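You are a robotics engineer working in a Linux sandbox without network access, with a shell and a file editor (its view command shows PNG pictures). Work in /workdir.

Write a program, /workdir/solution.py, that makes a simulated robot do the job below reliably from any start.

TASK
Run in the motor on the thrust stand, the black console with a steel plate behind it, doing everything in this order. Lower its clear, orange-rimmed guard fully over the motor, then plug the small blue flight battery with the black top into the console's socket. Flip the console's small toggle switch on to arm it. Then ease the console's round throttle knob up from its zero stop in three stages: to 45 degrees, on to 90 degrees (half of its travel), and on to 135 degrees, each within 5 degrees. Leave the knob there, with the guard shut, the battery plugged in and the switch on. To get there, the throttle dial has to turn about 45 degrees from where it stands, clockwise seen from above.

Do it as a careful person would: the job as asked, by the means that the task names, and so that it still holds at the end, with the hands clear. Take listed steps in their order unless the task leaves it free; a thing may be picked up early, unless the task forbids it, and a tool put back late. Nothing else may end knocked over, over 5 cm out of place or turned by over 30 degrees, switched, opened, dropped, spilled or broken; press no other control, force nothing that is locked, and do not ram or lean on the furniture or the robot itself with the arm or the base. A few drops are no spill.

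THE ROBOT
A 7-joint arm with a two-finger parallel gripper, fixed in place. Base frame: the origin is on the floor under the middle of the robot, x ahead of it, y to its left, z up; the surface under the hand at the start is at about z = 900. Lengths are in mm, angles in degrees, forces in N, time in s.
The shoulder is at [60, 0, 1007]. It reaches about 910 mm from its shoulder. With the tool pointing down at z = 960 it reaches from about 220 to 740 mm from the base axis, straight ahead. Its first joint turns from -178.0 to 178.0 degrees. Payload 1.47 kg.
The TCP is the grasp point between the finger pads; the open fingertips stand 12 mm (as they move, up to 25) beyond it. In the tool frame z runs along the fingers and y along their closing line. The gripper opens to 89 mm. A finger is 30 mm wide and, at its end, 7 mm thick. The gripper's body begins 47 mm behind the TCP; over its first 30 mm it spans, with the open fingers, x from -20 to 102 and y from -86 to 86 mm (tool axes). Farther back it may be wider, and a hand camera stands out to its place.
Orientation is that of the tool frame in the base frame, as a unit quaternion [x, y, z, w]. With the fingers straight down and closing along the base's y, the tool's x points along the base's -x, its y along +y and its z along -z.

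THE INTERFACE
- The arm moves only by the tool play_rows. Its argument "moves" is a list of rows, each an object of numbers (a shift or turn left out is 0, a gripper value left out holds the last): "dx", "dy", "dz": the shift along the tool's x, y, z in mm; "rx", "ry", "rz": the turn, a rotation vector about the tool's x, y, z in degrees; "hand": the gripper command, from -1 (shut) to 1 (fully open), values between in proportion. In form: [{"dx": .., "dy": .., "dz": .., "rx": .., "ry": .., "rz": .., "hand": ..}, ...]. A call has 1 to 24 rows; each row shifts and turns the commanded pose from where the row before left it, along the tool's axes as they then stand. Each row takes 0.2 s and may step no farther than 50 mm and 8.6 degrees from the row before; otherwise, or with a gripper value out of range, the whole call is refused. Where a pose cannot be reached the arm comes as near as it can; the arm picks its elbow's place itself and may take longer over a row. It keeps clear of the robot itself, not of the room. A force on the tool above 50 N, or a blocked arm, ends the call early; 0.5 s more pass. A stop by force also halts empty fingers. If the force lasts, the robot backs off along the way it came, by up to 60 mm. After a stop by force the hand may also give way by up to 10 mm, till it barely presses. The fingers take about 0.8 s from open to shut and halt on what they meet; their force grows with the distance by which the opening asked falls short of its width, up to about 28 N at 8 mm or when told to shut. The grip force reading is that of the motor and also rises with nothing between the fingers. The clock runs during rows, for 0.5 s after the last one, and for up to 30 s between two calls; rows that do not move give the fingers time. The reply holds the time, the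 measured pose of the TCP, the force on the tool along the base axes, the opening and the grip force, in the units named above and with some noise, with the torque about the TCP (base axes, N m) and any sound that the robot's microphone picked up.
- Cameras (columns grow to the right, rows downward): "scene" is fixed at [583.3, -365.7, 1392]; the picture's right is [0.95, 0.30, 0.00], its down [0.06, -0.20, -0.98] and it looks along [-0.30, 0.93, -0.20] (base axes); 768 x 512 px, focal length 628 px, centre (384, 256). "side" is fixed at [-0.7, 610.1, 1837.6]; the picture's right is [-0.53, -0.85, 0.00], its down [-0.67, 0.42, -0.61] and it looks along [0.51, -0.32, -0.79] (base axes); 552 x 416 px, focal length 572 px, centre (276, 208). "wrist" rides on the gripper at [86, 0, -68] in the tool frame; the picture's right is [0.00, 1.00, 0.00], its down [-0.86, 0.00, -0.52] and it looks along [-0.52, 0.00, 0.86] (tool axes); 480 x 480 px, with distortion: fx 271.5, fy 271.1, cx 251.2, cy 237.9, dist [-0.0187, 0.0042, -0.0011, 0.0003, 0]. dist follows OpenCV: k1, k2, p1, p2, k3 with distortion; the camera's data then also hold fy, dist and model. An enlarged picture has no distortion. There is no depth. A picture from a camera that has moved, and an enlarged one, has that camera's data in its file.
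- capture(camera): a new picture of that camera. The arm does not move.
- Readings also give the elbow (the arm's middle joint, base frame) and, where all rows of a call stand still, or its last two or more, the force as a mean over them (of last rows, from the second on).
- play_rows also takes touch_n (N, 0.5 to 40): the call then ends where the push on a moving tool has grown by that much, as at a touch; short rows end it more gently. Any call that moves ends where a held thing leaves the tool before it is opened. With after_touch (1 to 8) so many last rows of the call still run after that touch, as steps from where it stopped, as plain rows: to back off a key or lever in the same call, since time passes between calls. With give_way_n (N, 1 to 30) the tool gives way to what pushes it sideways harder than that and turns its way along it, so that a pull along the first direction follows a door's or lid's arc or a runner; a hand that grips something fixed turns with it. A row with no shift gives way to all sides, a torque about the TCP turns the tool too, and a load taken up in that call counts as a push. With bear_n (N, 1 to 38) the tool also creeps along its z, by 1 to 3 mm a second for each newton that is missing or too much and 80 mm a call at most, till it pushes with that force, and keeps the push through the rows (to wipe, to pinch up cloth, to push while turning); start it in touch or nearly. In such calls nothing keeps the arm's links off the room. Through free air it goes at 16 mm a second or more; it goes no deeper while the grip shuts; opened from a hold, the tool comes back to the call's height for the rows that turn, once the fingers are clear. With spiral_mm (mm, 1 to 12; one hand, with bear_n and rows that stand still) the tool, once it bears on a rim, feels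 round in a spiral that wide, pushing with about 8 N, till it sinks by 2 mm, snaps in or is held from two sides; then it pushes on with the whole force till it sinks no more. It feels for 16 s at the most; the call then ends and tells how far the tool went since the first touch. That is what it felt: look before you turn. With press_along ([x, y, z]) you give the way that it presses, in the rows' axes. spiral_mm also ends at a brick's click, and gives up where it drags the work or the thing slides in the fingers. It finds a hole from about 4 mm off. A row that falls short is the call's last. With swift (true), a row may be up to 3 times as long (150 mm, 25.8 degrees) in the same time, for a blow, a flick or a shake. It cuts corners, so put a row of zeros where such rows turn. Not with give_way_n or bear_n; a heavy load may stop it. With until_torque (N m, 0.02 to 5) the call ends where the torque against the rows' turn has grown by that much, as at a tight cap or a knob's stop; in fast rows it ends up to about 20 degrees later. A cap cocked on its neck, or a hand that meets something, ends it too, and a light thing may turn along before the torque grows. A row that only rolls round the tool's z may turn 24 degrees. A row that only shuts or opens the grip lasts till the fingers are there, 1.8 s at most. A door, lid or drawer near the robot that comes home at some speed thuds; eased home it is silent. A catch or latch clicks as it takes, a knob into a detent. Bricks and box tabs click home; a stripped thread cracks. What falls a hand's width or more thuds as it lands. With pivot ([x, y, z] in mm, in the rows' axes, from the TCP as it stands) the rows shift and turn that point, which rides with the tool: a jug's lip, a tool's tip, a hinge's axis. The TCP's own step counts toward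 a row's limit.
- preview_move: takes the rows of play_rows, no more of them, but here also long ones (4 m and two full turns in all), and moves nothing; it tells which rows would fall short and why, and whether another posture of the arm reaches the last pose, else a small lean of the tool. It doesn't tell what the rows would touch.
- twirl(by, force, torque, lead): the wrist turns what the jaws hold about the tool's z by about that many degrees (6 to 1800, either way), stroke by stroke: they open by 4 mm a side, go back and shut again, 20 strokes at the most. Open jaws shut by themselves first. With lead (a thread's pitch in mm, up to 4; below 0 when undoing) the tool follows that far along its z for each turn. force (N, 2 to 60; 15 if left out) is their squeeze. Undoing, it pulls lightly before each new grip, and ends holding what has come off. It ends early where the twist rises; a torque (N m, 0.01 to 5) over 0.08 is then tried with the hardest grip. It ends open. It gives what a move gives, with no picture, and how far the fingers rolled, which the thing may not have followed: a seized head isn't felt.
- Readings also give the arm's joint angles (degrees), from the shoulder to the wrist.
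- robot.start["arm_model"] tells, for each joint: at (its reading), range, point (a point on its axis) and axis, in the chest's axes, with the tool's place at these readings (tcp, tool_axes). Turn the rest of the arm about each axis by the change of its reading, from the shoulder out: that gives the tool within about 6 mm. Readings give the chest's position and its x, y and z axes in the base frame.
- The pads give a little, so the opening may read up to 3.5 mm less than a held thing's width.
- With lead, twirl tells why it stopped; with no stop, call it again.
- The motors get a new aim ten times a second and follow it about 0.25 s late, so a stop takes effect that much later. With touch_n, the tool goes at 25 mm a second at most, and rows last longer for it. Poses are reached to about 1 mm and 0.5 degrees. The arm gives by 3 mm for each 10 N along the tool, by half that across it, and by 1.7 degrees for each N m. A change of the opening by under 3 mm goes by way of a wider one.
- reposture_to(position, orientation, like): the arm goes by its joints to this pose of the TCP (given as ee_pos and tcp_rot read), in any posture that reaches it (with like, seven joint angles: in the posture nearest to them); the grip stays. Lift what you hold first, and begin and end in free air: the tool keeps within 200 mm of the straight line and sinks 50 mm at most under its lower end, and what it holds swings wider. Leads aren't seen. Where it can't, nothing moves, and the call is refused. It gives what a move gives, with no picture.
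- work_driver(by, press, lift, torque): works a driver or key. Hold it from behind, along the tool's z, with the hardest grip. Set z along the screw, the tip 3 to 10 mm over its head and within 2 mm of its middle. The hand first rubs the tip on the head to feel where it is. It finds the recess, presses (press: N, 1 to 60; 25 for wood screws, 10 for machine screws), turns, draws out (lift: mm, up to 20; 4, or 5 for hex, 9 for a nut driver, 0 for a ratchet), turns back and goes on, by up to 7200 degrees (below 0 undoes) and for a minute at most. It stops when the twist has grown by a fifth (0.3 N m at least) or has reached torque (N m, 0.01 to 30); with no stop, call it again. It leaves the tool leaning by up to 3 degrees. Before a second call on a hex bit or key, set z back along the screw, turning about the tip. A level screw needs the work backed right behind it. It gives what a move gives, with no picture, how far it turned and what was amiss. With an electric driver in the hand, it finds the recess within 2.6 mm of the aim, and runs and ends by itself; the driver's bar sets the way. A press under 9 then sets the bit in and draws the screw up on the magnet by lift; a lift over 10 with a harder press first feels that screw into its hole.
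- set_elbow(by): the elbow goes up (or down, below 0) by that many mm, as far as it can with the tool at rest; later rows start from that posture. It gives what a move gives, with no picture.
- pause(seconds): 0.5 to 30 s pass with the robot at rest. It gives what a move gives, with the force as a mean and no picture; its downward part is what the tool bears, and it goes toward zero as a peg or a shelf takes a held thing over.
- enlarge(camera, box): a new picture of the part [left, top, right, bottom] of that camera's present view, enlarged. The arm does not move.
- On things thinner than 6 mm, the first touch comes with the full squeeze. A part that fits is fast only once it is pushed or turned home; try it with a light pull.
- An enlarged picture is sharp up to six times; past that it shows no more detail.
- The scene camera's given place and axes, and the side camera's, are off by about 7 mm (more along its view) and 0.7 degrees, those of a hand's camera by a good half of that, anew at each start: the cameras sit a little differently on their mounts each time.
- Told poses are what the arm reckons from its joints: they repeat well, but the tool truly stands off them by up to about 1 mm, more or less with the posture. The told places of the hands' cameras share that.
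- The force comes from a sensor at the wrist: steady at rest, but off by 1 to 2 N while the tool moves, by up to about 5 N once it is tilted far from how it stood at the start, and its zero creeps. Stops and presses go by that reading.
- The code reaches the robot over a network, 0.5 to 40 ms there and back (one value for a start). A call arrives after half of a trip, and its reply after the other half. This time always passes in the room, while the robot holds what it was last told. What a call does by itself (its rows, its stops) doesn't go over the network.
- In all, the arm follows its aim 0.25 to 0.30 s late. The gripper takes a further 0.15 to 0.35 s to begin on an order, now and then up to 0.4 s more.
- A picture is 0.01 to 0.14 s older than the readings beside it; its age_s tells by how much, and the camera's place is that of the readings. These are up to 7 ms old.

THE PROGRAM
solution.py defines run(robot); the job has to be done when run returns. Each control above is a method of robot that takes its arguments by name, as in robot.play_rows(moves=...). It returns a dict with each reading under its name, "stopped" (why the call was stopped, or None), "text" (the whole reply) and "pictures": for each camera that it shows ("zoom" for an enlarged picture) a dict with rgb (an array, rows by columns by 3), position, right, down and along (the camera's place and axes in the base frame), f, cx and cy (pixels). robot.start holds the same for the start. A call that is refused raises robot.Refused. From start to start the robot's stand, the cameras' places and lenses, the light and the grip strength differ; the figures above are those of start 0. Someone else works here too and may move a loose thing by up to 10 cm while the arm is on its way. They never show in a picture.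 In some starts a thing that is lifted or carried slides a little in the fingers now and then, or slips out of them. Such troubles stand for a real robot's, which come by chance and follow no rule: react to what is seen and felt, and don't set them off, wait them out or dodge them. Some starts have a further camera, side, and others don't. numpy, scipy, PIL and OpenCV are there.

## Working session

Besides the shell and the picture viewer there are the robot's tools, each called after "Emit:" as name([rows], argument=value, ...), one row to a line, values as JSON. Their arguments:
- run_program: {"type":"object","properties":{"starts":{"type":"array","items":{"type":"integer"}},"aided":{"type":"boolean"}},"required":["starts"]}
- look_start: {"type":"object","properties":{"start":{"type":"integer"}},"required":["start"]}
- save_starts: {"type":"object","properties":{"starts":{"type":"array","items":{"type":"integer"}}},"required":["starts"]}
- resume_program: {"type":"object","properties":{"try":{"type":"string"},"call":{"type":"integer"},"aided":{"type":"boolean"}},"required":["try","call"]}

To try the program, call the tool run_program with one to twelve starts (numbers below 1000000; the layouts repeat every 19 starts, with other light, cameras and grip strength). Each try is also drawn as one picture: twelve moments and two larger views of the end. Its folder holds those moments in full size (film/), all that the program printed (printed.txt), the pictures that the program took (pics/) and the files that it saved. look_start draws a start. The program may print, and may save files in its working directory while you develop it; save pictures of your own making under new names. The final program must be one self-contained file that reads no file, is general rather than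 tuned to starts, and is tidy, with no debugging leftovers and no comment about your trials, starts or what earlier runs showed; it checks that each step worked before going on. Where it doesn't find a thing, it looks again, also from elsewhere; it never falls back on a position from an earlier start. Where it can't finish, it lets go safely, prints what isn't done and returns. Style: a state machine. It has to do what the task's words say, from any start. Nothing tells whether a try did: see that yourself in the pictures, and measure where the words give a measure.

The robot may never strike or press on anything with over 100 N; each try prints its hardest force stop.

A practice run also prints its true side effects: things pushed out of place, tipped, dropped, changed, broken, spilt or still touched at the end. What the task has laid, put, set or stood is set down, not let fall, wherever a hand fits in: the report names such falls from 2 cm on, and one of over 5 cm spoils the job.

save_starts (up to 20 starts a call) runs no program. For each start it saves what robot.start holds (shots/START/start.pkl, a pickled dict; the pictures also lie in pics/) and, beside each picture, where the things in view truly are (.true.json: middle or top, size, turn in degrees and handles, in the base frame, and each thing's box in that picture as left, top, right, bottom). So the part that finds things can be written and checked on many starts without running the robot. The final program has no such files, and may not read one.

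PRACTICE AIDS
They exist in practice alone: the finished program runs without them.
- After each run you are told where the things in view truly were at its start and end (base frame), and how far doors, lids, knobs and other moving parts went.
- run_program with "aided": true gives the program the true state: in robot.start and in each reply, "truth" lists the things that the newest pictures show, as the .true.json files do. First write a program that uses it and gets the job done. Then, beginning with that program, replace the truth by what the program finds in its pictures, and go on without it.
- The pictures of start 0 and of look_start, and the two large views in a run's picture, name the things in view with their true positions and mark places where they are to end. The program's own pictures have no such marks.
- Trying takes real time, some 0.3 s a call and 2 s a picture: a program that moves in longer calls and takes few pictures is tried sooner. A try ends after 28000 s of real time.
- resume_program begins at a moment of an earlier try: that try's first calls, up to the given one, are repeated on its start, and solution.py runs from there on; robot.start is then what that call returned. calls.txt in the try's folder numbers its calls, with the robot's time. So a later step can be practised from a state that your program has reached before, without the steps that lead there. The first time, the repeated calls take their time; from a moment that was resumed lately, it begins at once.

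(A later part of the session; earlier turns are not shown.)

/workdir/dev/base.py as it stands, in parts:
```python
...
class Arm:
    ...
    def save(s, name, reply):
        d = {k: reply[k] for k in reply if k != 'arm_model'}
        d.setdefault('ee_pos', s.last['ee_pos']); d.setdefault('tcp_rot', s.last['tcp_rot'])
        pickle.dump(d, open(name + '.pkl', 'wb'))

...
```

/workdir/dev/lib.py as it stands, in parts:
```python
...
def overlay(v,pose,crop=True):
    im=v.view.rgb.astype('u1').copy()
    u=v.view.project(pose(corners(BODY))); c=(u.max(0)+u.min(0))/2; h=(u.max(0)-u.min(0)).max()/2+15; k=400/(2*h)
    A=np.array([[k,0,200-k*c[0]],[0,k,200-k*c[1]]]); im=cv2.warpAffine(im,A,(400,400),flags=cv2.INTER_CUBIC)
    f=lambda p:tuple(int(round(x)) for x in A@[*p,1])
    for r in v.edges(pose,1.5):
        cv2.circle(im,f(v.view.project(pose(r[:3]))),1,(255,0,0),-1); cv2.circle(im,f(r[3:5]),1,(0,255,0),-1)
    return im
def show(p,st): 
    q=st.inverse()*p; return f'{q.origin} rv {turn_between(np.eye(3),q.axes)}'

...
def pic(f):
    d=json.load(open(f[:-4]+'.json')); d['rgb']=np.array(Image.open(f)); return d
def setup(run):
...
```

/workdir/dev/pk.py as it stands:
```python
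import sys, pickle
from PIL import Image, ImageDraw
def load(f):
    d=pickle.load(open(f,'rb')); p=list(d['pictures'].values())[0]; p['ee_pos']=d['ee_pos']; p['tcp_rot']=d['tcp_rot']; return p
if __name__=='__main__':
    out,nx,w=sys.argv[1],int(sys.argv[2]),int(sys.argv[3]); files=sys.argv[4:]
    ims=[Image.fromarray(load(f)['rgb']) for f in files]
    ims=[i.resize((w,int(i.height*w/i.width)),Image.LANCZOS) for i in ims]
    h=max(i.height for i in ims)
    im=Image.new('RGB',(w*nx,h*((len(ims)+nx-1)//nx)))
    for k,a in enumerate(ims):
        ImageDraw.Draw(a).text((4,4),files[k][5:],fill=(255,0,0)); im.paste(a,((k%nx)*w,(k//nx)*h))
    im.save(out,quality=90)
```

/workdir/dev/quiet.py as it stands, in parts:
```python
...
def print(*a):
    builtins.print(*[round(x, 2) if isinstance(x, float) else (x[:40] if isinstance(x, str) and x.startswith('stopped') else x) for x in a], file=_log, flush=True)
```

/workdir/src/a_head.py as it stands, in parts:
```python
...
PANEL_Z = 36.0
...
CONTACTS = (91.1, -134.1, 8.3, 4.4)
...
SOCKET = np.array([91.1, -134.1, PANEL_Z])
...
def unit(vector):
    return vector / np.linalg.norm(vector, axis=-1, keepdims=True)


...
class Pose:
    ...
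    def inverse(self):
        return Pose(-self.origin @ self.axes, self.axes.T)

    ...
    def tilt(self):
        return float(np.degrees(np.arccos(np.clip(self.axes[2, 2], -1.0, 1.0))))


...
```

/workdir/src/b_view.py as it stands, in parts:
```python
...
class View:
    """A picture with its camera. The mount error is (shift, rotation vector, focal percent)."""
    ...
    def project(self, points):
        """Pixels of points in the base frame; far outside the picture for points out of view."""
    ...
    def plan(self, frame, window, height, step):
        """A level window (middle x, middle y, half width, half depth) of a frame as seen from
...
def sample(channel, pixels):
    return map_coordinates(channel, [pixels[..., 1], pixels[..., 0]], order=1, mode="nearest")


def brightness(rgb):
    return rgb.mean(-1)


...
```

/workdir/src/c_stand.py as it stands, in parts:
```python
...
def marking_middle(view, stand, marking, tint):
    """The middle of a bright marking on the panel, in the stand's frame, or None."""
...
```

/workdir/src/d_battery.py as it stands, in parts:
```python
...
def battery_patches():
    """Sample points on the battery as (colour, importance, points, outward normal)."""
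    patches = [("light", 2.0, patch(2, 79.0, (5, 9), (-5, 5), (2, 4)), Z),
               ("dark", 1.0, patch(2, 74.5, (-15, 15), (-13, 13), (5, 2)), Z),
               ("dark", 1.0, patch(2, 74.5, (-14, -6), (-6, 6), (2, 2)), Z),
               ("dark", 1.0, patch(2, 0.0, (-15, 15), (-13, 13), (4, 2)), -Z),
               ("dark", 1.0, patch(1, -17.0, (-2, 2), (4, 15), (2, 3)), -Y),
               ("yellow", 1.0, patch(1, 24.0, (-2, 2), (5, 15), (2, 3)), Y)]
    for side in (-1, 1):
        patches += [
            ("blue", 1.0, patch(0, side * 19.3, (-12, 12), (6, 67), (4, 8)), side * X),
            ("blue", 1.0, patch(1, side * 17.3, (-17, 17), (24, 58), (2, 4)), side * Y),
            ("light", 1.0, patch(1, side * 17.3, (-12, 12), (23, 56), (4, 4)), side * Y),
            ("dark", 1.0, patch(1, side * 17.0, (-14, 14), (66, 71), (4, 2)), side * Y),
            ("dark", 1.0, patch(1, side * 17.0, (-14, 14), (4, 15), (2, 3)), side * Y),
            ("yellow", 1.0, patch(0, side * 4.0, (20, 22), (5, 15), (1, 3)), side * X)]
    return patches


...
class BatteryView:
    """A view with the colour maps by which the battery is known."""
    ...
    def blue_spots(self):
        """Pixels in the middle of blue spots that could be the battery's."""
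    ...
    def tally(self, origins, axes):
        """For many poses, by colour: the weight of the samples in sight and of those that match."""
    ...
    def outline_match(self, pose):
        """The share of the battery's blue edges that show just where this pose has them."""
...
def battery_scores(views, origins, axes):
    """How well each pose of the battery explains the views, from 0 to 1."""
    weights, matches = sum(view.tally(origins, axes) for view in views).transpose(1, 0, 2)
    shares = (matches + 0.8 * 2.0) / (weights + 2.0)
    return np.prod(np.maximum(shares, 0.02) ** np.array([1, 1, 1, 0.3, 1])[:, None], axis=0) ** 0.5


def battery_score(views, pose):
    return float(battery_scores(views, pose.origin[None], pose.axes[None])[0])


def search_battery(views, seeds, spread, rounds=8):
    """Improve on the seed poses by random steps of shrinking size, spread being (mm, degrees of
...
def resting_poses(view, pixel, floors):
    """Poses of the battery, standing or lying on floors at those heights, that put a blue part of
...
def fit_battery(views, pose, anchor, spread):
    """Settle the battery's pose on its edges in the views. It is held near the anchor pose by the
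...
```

```bash
cd /workdir && cat > dev/lg.sh <<'E'
#!/bin/bash
for d in /workdir/runs/$1_start*; do echo == $(basename $d); grep -v '^knob\|^inspect\|^display\|^   \|^hold\|^contacts\|^switch\|^foot' $d/log.txt | cut -c1-170 | head -${2:-40}; done
E
chmod +x dev/lg.sh; dev/lg.sh 018 30
```

```text
== 018_start0
guesses [(0.46, array([637.9,  31.5, 108.5])), (0.86, array([ 172.9, -229.9,    0.3]))]
battery 0.89 [ 169.5 -230.    -0.9] [-0.   0.2 -0.2]
grasp [ 0.  0. 70.] [0. 0. 0.] [29.5, -3.4, 1.4, 102.5, 0.5, 81.1, -104.1]
DROP at 0.34 [ 150.9 -197.2   59.9] /workdir/runs/018_start0
_drop: dropped by the harness
back off [ 151.  -197.1  129.7] 10.0  72.9
guesses [(0.87, array([ 152.1, -214.2,   14.8]))]
battery 0.94 [ 149.5 -213.2   21.1] [94.9  2.2  0.5]
grasp [-0.  14.1 64.1] [ 35.2 -35.2  84.9] [10.8, -51.6, 6.4, 140.0, 37.2, 51.0, -42.5]
set down [ 169.6 -244.1   64.1] [ 0.   0.7 -0.7] [ 0.  -0.7 -0.7]
lowered stopped in row 13: the force on the tool [ 170.4 -229.2    1.7] [-6.8, -27.3, 39.1, 151.7, 84.0, 23.0, 97.3]
guesses [(0.9, array([ 175.6, -228.5,   -0.8]))]
battery 0.87 [ 171.2 -226.3   -1.2] [  -0.4    0.1 -179.4]
grasp [ 0.  0. 70.] [0. 0. 0.] [45.9, -2.9, -14.4, 102.0, -0.6, 80.9, 76.0]
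pull True stopped in row 5: the force on the tool  [-0.   1.  -0.3] [ 0.1  0.  -3.4]
seated 0.96 [0.  0.7 0.1]
Done: guard shut, battery plugged in, switch on, throttle run up.
== 018_start1
guesses [(0.87, array([ 173.7, -229.8,   -0.7]))]
battery 0.87 [ 169.2 -230.1   -0.9] [ 0.   0.3 -0.1]
grasp [ 0.  0. 70.] [0. 0. 0.] [-35.4, 5.8, -21.6, 92.1, 2.4, 82.7, -102.5]
_drop: what the fingers held has slipped out
back off [ 160.5 -218.6  129.3] 0.0  70.7
guesses [(0.68, array([ 131. , -169.1,   21.7]))]
battery 0.49 [ 150.9 -180.4   19.5] [-88.1 -56.6 -87.2]
guesses [(0.62, array([-657. ,  -78.8,   33.3]))]
find_battery: the arm fell short of a pose
back off [-138.1 -223.5  305.9] 88.7  97.5
back_off: the arm fell short of a pose
back off [-138.1 -223.5  307.1] 88.7  99.2
back_off: the arm fell short of a pose
back off [-137.3 -224.4  308. ] 88.7  101.1
back_off: the arm fell short of a pose
back off [-136.8 -224.8  309.1] 88.7  102.8
back_off: the arm fell short of a pose
back off [-136.8 -225.5  310.7] 88.7  104.5
back_off: the arm fell short of a pose
back off [-136.6 -225.8  311.2] 88.7  106.2
back_off: the arm fell short of a pose
back off [-135.9 -227.   312.6] 88.7  107.9
back_off: the arm fell short of a pose
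back off [-135.9 -227.   312.5] 88.7  109.6
back_off: the arm fell short of a pose
back off [-136.3 -228.4  313.6] 88.7  111.3
back_off: the arm fell short of a pose
back off [-135.9 -228.7  315.8] 88.7  113.1
back_off: the arm fell short of a pose
back off [-135.5 -229.4  316.1] 88.7  114.8
== 018_start4
guesses [(0.86, array([ 175. , -228.5,   -3. ]))]
battery 0.85 [ 169.  -230.    -0.4] [-0.   0.2 -0.1]
grasp [ 0.  0. 70.] [0. 0. 0.] [-50.9, 5.3, -4.9, 92.2, 0.6, 82.6, -100.8]
DROP at 0.3 [ 152.4 -200.9   59.9] /workdir/runs/018_start4
_drop: dropped by the harness
back off [ 152.8 -200.9  130. ] 10.0  76.4
guesses [(0.83, array([ 138.4, -220.6,   15.9]))]
battery 0.9 [ 135.9 -220.4   20.9] [93.8 -7.6 -8.6]
grasp [-0.  14.1 64.1] [ 35.2 -35.2  84.9] [-19.0, -48.8, -19.7, 136.8, -37.7, 45.9, 32.5]
set down [ 169.1 -244.1   64.1] [-0.   0.7 -0.7] [ 0.  -0.7 -0.7]
lowered stopped in row 13: the force on the tool [ 168.6 -227.9    2.2] [-17.7, -15.4, -34.2, 151.0, 30.6, -3.4, 139.2]
guesses [(0.92, array([ 171.4, -229. ,    2.6]))]
battery 0.8 [ 167.7 -226.8    0.1] [  0.3   0.1 179.1]
grasp [ 0.  0. 70.] [0. 0. 0.] [-25.8, 7.3, -32.1, 90.7, 4.1, 83.3, 77.9]
pull True stopped in row 6: the force on the tool  [-0.5  1.1  0.1] [-0.2  0.6 -3.1]
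seated 0.97 [-0.7  1.4  0.3]
Done: guard shut, battery plugged in, switch on, throttle run up.
== 018_start6
guesses [(0.86, array([ 172.4, -230.9,    0.5]))]
battery 0.84 [ 169.  -230.    -0.1] [-0.2  0.4 -0.1]
grasp [ 0.  0. 70.] [0. 0. 0.] [28.5, -3.2, 2.7, 101.7, 0.4, 82.1, -104.0]
DROP at 0.98 [ 115.9 -136.7   59. ] /workdir/runs/018_start6
_drop: dropped by the harness
back off [ 116.3 -136.5  130.1] 10.0  74.0
guesses [(0.77, array([ 126.5, -144.8,   21.8]))]
battery 0.82 [ 129.  -141.9   20.3] [-2.2 91.7 -3.9]
grasp [-18.4  -4.9  69.1] [  0. -45.   0.] [-2.9, 37.6, 24.1, 39.5, 34.8, 115.5, -107.9]
set down [ 168.9 -248.9   69.1] [ 0.   0.7 -0.7] [-0.  -0.7 -0.7]
lowered stopped in row 13: the force on the tool [ 167.7 -228.5    0.5] [73.5, -33.5, -56.1, 156.6, -55.3, 5.3, -159.5]
guesses [(0.77, array([ 167.1, -230.1,    1.7]))]
battery 0.88 [ 167.3 -230.3   -0.1] [ 0.2  0.  90.1]
grasp [ 0.  0. 70.] [  0.   0. 180.] [48.9, -4.2, -16.5, 102.7, -0.9, 81.2, -12.9]
pull False None [-0.2  0.9 17.9] [ 0.4 -0.2 -2. ]
pull False None [ 0.   0.6 17.7] [ 0.5  0.  -1.9]
pull False None [-0.  -0.4 17.9] [ 0.  -0.1 -1.8]
pull False None [ 0.4  0.4 18.1] [ 0.4  0.  -1.9]
pull True stopped in row 5: the force on the tool  [ 0.6  1.4 -0.2] [ 0.3 -0.2 -3. ]
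seated 0.82 [3.3 1.  0.5]
Done: guard shut, battery plugged in, switch on, throttle run up.
```

```bash
cd /workdir && ls runs/018_start1/pics | grep png | tr '\n' ' '; sed -n '48,75p' runs/018_start1/calls.txt | cut -c1-200; cat dev/sheet.py
```

```text
000_scene.png 000_side.png 000_wrist.png 001_scene.png 002_wrist.png 003_side.png 006_wrist.png 008_zoom.png 010_zoom.png 013_zoom.png 015_zoom.png 017_zoom.png 022_wrist.png 023_zoom.png 038_wrist.png 039_zoom.png 042_wrist.png 045_zoom.png 047_zoom.png 051_zoom.png 064_wrist.png 065_zoom.png 069_wrist.png 071_zoom.png 074_zoom.png 078_wrist.png 48 74.0 s play_rows
49 75.3 s play_rows
50 77.0 s reposture_to
51 78.3 s play_rows
52 79.6 s set_elbow
53 79.7 s capture
54 79.8 s enlarge
55 81.6 s play_rows
56 82.5 s set_elbow
57 82.5 s capture
58 85.8 s play_rows
59 85.8 s enlarge
60 88.8 s play_rows
61 88.8 s enlarge
62 94.7 s play_rows
63 95.5 s set_elbow
64 95.6 s capture
65 97.5 s play_rows
66 98.5 s play_rows
67 99.2 s play_rows
68 100.2 s play_rows
69 101.1 s play_rows
70 102.1 s play_rows
71 102.8 s play_rows
72 103.8 s play_rows
73 104.5 s play_rows
74 105.5 s play_rows
75 106.2 s play_rows
import sys, glob
from PIL import Image, ImageDraw
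def sheet(files, out, nx=3, size=None):
    ims=[Image.open(f).convert('RGB') for f in files]
    w=size or max(i.width for i in ims)
    ims=[i.resize((w,int(i.height*w/i.width)),Image.LANCZOS) for i in ims]
    h=max(i.height for i in ims)
    im=Image.new('RGB',(w*nx,h*((len(ims)+nx-1)//nx)))
    for k,a in enumerate(ims):
        ImageDraw.Draw(a).text((4,4),'/'.join(files[k].split('/')[-3:]),fill=(255,0,0))
        im.paste(a,((k%nx)*w,(k//nx)*h))
    im.save(out,quality=90)
if __name__=='__main__':
    sheet(sys.argv[4:],sys.argv[1],int(sys.argv[2]),int(sys.argv[3]))
```

```bash
cd /workdir && P=runs/018_start1/pics; python3 dev/sheet.py v/a.jpg 2 480 $P/069_wrist.png $P/071_zoom.png $P/074_zoom.png $P/078_wrist.png; sed -n '36,48p' runs/018_start1/calls.txt | tr '\n' ';'
```

```text
36 57.6 s play_rows;37 57.6 s enlarge;38 59.8 s play_rows;39 59.8 s enlarge;40 62.1 s play_rows;41 63.2 s play_rows;42 63.2 s enlarge;43 65.9 s play_rows;44 67.9 s play_rows;45 69.7 s play_rows;46 70.7 s play_rows;47 72.2 s play_rows;48 74.0 s play_rows;
```

View /workdir/v/a.jpg

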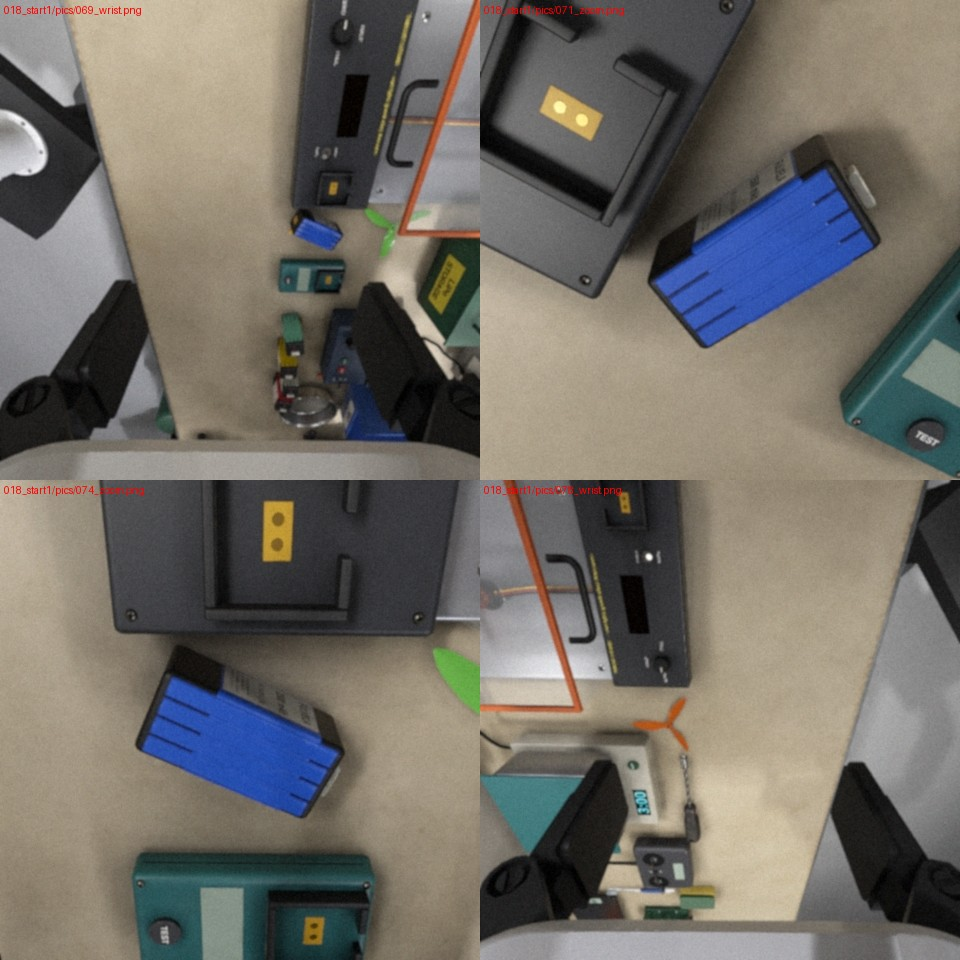

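```bash
cd /workdir && cat > dev/t_ex.py <<'E'
exec(open('dev/lib.py').read())
run=sys.argv[1]; st,m,fs=setup(run)
views=[BatteryView(View(pic(f'{run}/pics/{n}_zoom.png'),m)) for n in sys.argv[2:]]
floors=st.origin[2]+np.array([0,PANEL_Z])
seeds=[]
for v in views:
    print(v.blue_spots())
    for px in v.blue_spots()[:2]: seeds+=resting_poses(v.view,px,floors)
sc=battery_scores(views,np.array([s.origin for s in seeds]),np.array([s.axes for s in seeds]))
for k in np.argsort(-sc)[:6]: print(sc[k],show(seeds[k],st),(st.inverse()*seeds[k]).axes[:,2])
s,p=search_battery(views,seeds,[4,4,4,4,4,6]); print(s,show(p,st),(st.inverse()*p).axes[:,2])
q=fit_battery(views,p,p,np.full(6,20.)); print(battery_score(views,q),[v.outline_match(q) for v in views],show(q,st),(st.inverse()*q).axes[:,2])
for v in views: print(v.tally(q.origin[None],q.axes[None])[...,0].round(1).tolist())
Image.fromarray(np.hstack([overlay(v,q) for v in views]+[cv2.resize(np.dstack([views[1].colours[c] for c in ('light','dark','blue')])*255,(400,400)).astype('u1')])).save('v/a.png')
E
python3 dev/t_ex.py runs/018_start1 071 074
```

```text
[array([284.9 , 256.64])]
[array([238.83, 266.02])]
0.49550946776075794 [ 183.09 -110.79   19.  ] rv [ 88.81  54.18 -88.81] [-0.46 -0.89  0.  ]
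0.48700335310679227 [ 186.84 -137.15    0.  ] rv [  0.     0.   158.77] [0. 0. 1.]
0.48416782787962015 [ 148.99 -177.03   19.  ] rv [-88.81 -54.18 -88.81] [0.46 0.89 0.  ]
0.481448121762397 [ 184.29 -132.78    0.  ] rv [  0.     0.   170.77] [0. 0. 1.]
0.4750498276821787 [ 183.09 -110.79   19.  ] rv [ 48.84 -80.06  48.84] [-0.46 -0.89  0.  ]
0.4678617440312777 [ 147.23 -180.23   19.  ] rv [-88.81 -54.18 -88.81] [0.46 0.89 0.  ]
0.6642167014624848 [ 154.04 -182.03   18.2 ] rv [-74.67 -63.73 -97.33] [0.36 0.93 0.12]
0.49281040571157375 [0.875, 0.875] [ 150.9  -180.38   19.53] rv [-88.09 -56.6  -87.24] [ 0.43  0.9  -0.02]
[[27.5, 26.9], [2.3, 0.5], [2.8, 2.8], [2.4, 0.0], [30.0, 30.0]]
[[27.4, 26.7], [2.7, 0.8], [3.4, 3.4], [2.4, 0.0], [30.0, 30.0]]
```

View /workdir/v/a.png

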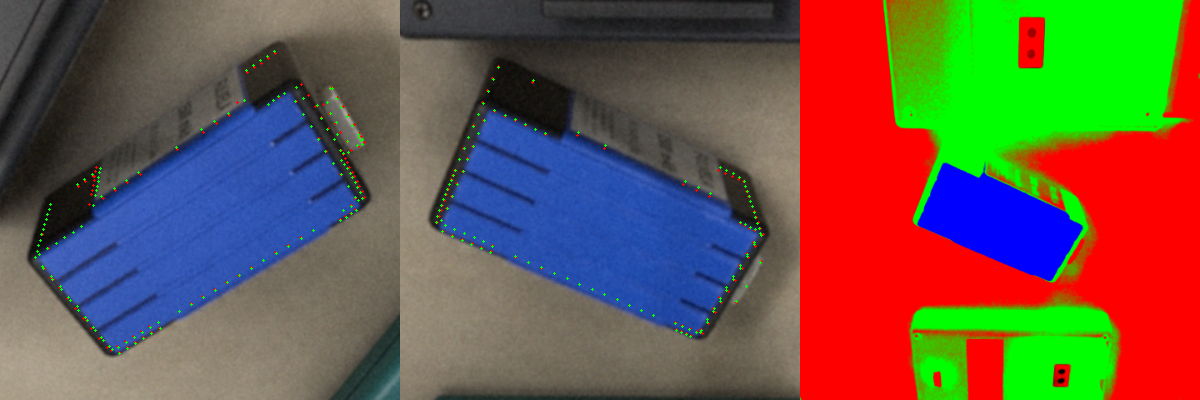

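```bash
cd /workdir && python3 - <<'E'
p='src/d_battery.py'; s=open(p).read()
s=s.replace('''(5, 15), (1, 3)), side * X)]''','''(5, 15), (1, 3)), 0.3 * side * X + Y)]''')
open(p,'w').write(s)
E
cat > dev/t_lvl.py <<'E'
exec(open('dev/lib.py').read())
for run in sorted(glob.glob('runs/01[578]_start*')):
    st,m,fs=setup(run)
    # examine pairs: the two zooms after the third+ wrist picture
    idx=[k for k in range(len(fs)-2) if 'wrist' in fs[k] and 'zoom' in fs[k+1] and 'zoom' in fs[k+2] and k>12 and int(os.path.basename(fs[k+1])[:3])-int(os.path.basename(fs[k])[:3])>1]
    for k in idx:
        views=[BatteryView(View(pic(f),m)) for f in fs[k+1:k+3]]
        floors=st.origin[2]+np.array([0,PANEL_Z]); seeds=[]
        for v in views:
            for px in v.blue_spots()[:2]: seeds+=resting_poses(v.view,px,floors)
        if not seeds: continue
        s,p=search_battery(views,seeds,[4,4,4,4,4,6]); q=fit_battery(views,p,p,np.full(6,20.))
        out={}
        for v in views:
            rgb=cv2.GaussianBlur(v.view.rgb,(0,0),.7); lv=brightness(rgb)/np.percentile(brightness(rgb),80)
            eye=q.inverse()(v.view.camera.origin)
            for c,i,pts,n in v.PATCHES:
                if unit(eye-pts.mean(0))@n>.15 and c in('light','dark'):
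                    out.setdefault(c+('T' if n[2]==1 else ''),[]).extend(sample(lv,v.view.project(q(pts))))
        print(run[5:],os.path.basename(fs[k+1])[:3],round(battery_score(views,q),2),np.array([v.outline_match(q) for v in views]),round(q.tilt()),{c:np.percentile(x,[25,75]).round(2).tolist() for c,x in out.items()})
E
python3 dev/t_lvl.py
```

```text
015_start2 045 0.9 [0.5  0.75] 0 {'lightT': [1.29, 1.33], 'darkT': [0.25, 0.29], 'light': [0.97, 1.04], 'dark': [0.22, 0.31]}
015_start3 045 0.9 [1.   0.81] 0 {'lightT': [1.29, 1.3], 'darkT': [0.25, 0.32], 'light': [0.87, 0.94], 'dark': [0.23, 0.29]}
015_start3 083 0.94 [0.67 0.81] 0 {'lightT': [1.27, 1.33], 'darkT': [0.26, 0.32], 'light': [0.84, 0.9], 'dark': [0.13, 0.18]}
015_start3 119 0.94 [0.71 0.83] 0 {'lightT': [1.28, 1.33], 'darkT': [0.26, 0.33], 'light': [0.82, 0.93], 'dark': [0.11, 0.18]}
015_start5 045 0.9 [1.   0.84] 0 {'lightT': [1.26, 1.3], 'darkT': [0.23, 0.32], 'light': [0.64, 0.76], 'dark': [0.2, 0.25]}
015_start5 085 0.93 [0.5  0.84] 0 {'lightT': [1.35, 1.44], 'darkT': [0.26, 0.34], 'light': [0.67, 0.76], 'dark': [0.09, 0.16]}
015_start5 125 0.93 [0.5  0.77] 0 {'lightT': [1.35, 1.43], 'darkT': [0.26, 0.34], 'light': [0.67, 0.75], 'dark': [0.08, 0.16]}
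015_start6 045 0.87 [1.   0.81] 0 {'lightT': [1.27, 1.28], 'darkT': [0.24, 0.33], 'light': [0.75, 0.85], 'dark': [0.22, 0.27]}
015_start7 045 0.89 [0.42 0.81] 0 {'lightT': [1.27, 1.31], 'darkT': [0.22, 0.3], 'light': [0.73, 0.8], 'dark': [0.16, 0.25]}
015_start8 045 0.87 [0.92 0.84] 0 {'lightT': [1.3, 1.35], 'darkT': [0.22, 0.31], 'light': [0.61, 0.68], 'dark': [0.16, 0.21]}
017_start2 045 0.91 [0.5  0.84] 0 {'lightT': [1.3, 1.32], 'darkT': [0.25, 0.29], 'light': [1.0, 1.04], 'dark': [0.22, 0.32]}
017_start3 045 0.9 [1.   0.81] 0 {'lightT': [1.29, 1.3], 'darkT': [0.25, 0.32], 'light': [0.84, 0.94], 'dark': [0.24, 0.29]}
017_start5 045 0.89 [1.   0.84] 0 {'lightT': [1.26, 1.32], 'darkT': [0.24, 0.32], 'light': [0.67, 0.75], 'dark': [0.21, 0.25]}
018_start0 045 0.91 [1.   0.84] 0 {'lightT': [1.32, 1.34], 'darkT': [0.23, 0.33], 'light': [0.67, 0.72], 'dark': [0.2, 0.25]}
018_start0 074 0.94 [1.   0.84] 95 {'dark': [0.23, 0.3], 'light': [1.13, 1.35]}
018_start0 107 0.91 [0.79 0.88] 0 {'lightT': [1.34, 1.35], 'darkT': [0.22, 0.3], 'dark': [0.2, 0.26], 'light': [0.69, 0.73]}
018_start1 045 0.89 [0.67 0.81] 0 {'lightT': [1.29, 1.32], 'darkT': [0.23, 0.32], 'light': [0.77, 0.83], 'dark': [0.2, 0.28]}
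018_start1 071 0.59 [0.88 0.88] 91 {'dark': [0.12, 0.27], 'light': [0.48, 0.54]}
018_start4 046 0.88 [1.   0.81] 0 {'lightT': [1.26, 1.29], 'darkT': [0.23, 0.3], 'light': [0.67, 0.71], 'dark': [0.17, 0.22]}
018_start4 075 0.9 [0.87 0.82] 94 {'dark': [0.22, 0.28], 'light': [1.02, 1.27]}
018_start4 108 0.84 [1.   0.84] 0 {'lightT': [1.27, 1.32], 'darkT': [0.22, 0.29], 'dark': [0.2, 0.24], 'light': [0.68, 0.72]}
018_start6 045 0.86 [1.   0.84] 0 {'lightT': [1.27, 1.27], 'darkT': [0.24, 0.32], 'light': [0.76, 0.85], 'dark': [0.22, 0.27]}
018_start6 074 0.83 [0.88 0.96] 92 {'light': [0.69, 0.84], 'dark': [0.2, 0.25]}
018_start6 115 0.89 [0.97 0.46] 0 {'lightT': [1.26, 1.28], 'darkT': [0.24, 0.31], 'light': [0.91, 0.97], 'dark': [0.22, 0.3]}
```

```bash
cd /workdir && grep -A3 '180\.\]' runs/018_start6/log.txt | cut -c1-150; grep '^contacts\|^hold' runs/018_start6/log.txt | cut -c1-120; ls runs/018_start6/pics | grep zoom.png | tail -22 | tr '\n' ' '
```

```text
grasp [ 0.  0. 70.] [  0.   0. 180.] [48.9, -4.2, -16.5, 102.7, -0.9, 81.2, -12.9]
foot 0.86 0.99 [ 167.1 -230.     0.1]
hold [98.6 98.6 98.6 98.6] 0.75 [ 0.3 -0.8 -0.1] [-0.4  0.1  0.1] 34.8 28.6
contacts [-1.6  0.2  0. ]
hold [98.6 98.6 98.6 98.6] 0.75 [ 0.3 -0.8 -0.1] [-0.4  0.1  0.1] 34.8 28.6
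contacts [-1.6  0.2  0. ]
hold [98.6 61.5 98.6 98.6] 0.76 [ 0.2 -0.1  0.3] [ 0.1 -0.   0.1] 34.8 27.8
hold [98.6 98.6 98.6 98.6] 0.77 [ 0.1  0.1 -0.4] [-0.  0.  0.] 34.8 28.5
hold [98.6 98.6 98.6 98.6] 0.77 [0.1 0.1 0.7] [-0. -0.  0.] 34.8 27.9
hold [98.6 98.6 98.6 98.6] 0.78 [-0.1 -0.4 -0.4] [ 0. -0. -0.] 34.8 28.2
hold [98.6 98.6 98.6 98.6] 0.76 [-0.2 -0.1 -0.2] [-0.  0.  0.] 34.8 27.4
068_zoom.png 074_zoom.png 077_zoom.png 091_zoom.png 109_zoom.png 115_zoom.png 117_zoom.png 121_zoom.png 127_zoom.png 130_zoom.png 142_zoom.png 154_zoom.png 165_zoom.png 177_zoom.png 199_zoom.png 204_zoom.png 214_zoom.png 219_zoom.png 229_zoom.png 239_zoom.png 249_zoom.png 253_zoom.png 
```

```bash
cd /workdir && cat > dev/t_c2.py <<'E'
exec(open('dev/lib.py').read())
ims=[]
for run,n in (('runs/018_start6','127'),('runs/018_start0',None),('runs/017_start3',None)):
    st,m,fs=setup(run)
    if n is None:
        c=[f for f in fs if 'zoom' in f and abs(st.inverse()(View(pic(f)).told.origin)[2]-198)<4]; f=c[-1]
    else: f=f'{run}/pics/{n}_zoom.png'
    v=View(pic(f),m); print(f,st.inverse()(v.told.origin),marking_middle(v,st,CONTACTS,yellowness)-SOCKET)
    rgb,xs,ys=v.plan(st,(91.1,-134.1,30,30),PANEL_Z,.2); ims.append(np.vstack([cv2.resize(v.rgb,(301,301)),rgb[::-1]]).astype('u1'))
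Image.fromarray(np.hstack(ims)).save('v/a.png')
E
python3 dev/t_c2.py
```

```text
runs/018_start6/pics/127_zoom.png [ 154.03 -133.75  198.5 ] [-1.64  0.23  0.  ]
runs/018_start0/pics/123_zoom.png [   5.47 -133.94  198.3 ] [-8.51 -0.49  0.  ]
runs/017_start3/pics/060_zoom.png [   4.22 -133.8   195.53] [-9.68 -0.2   0.  ]
```

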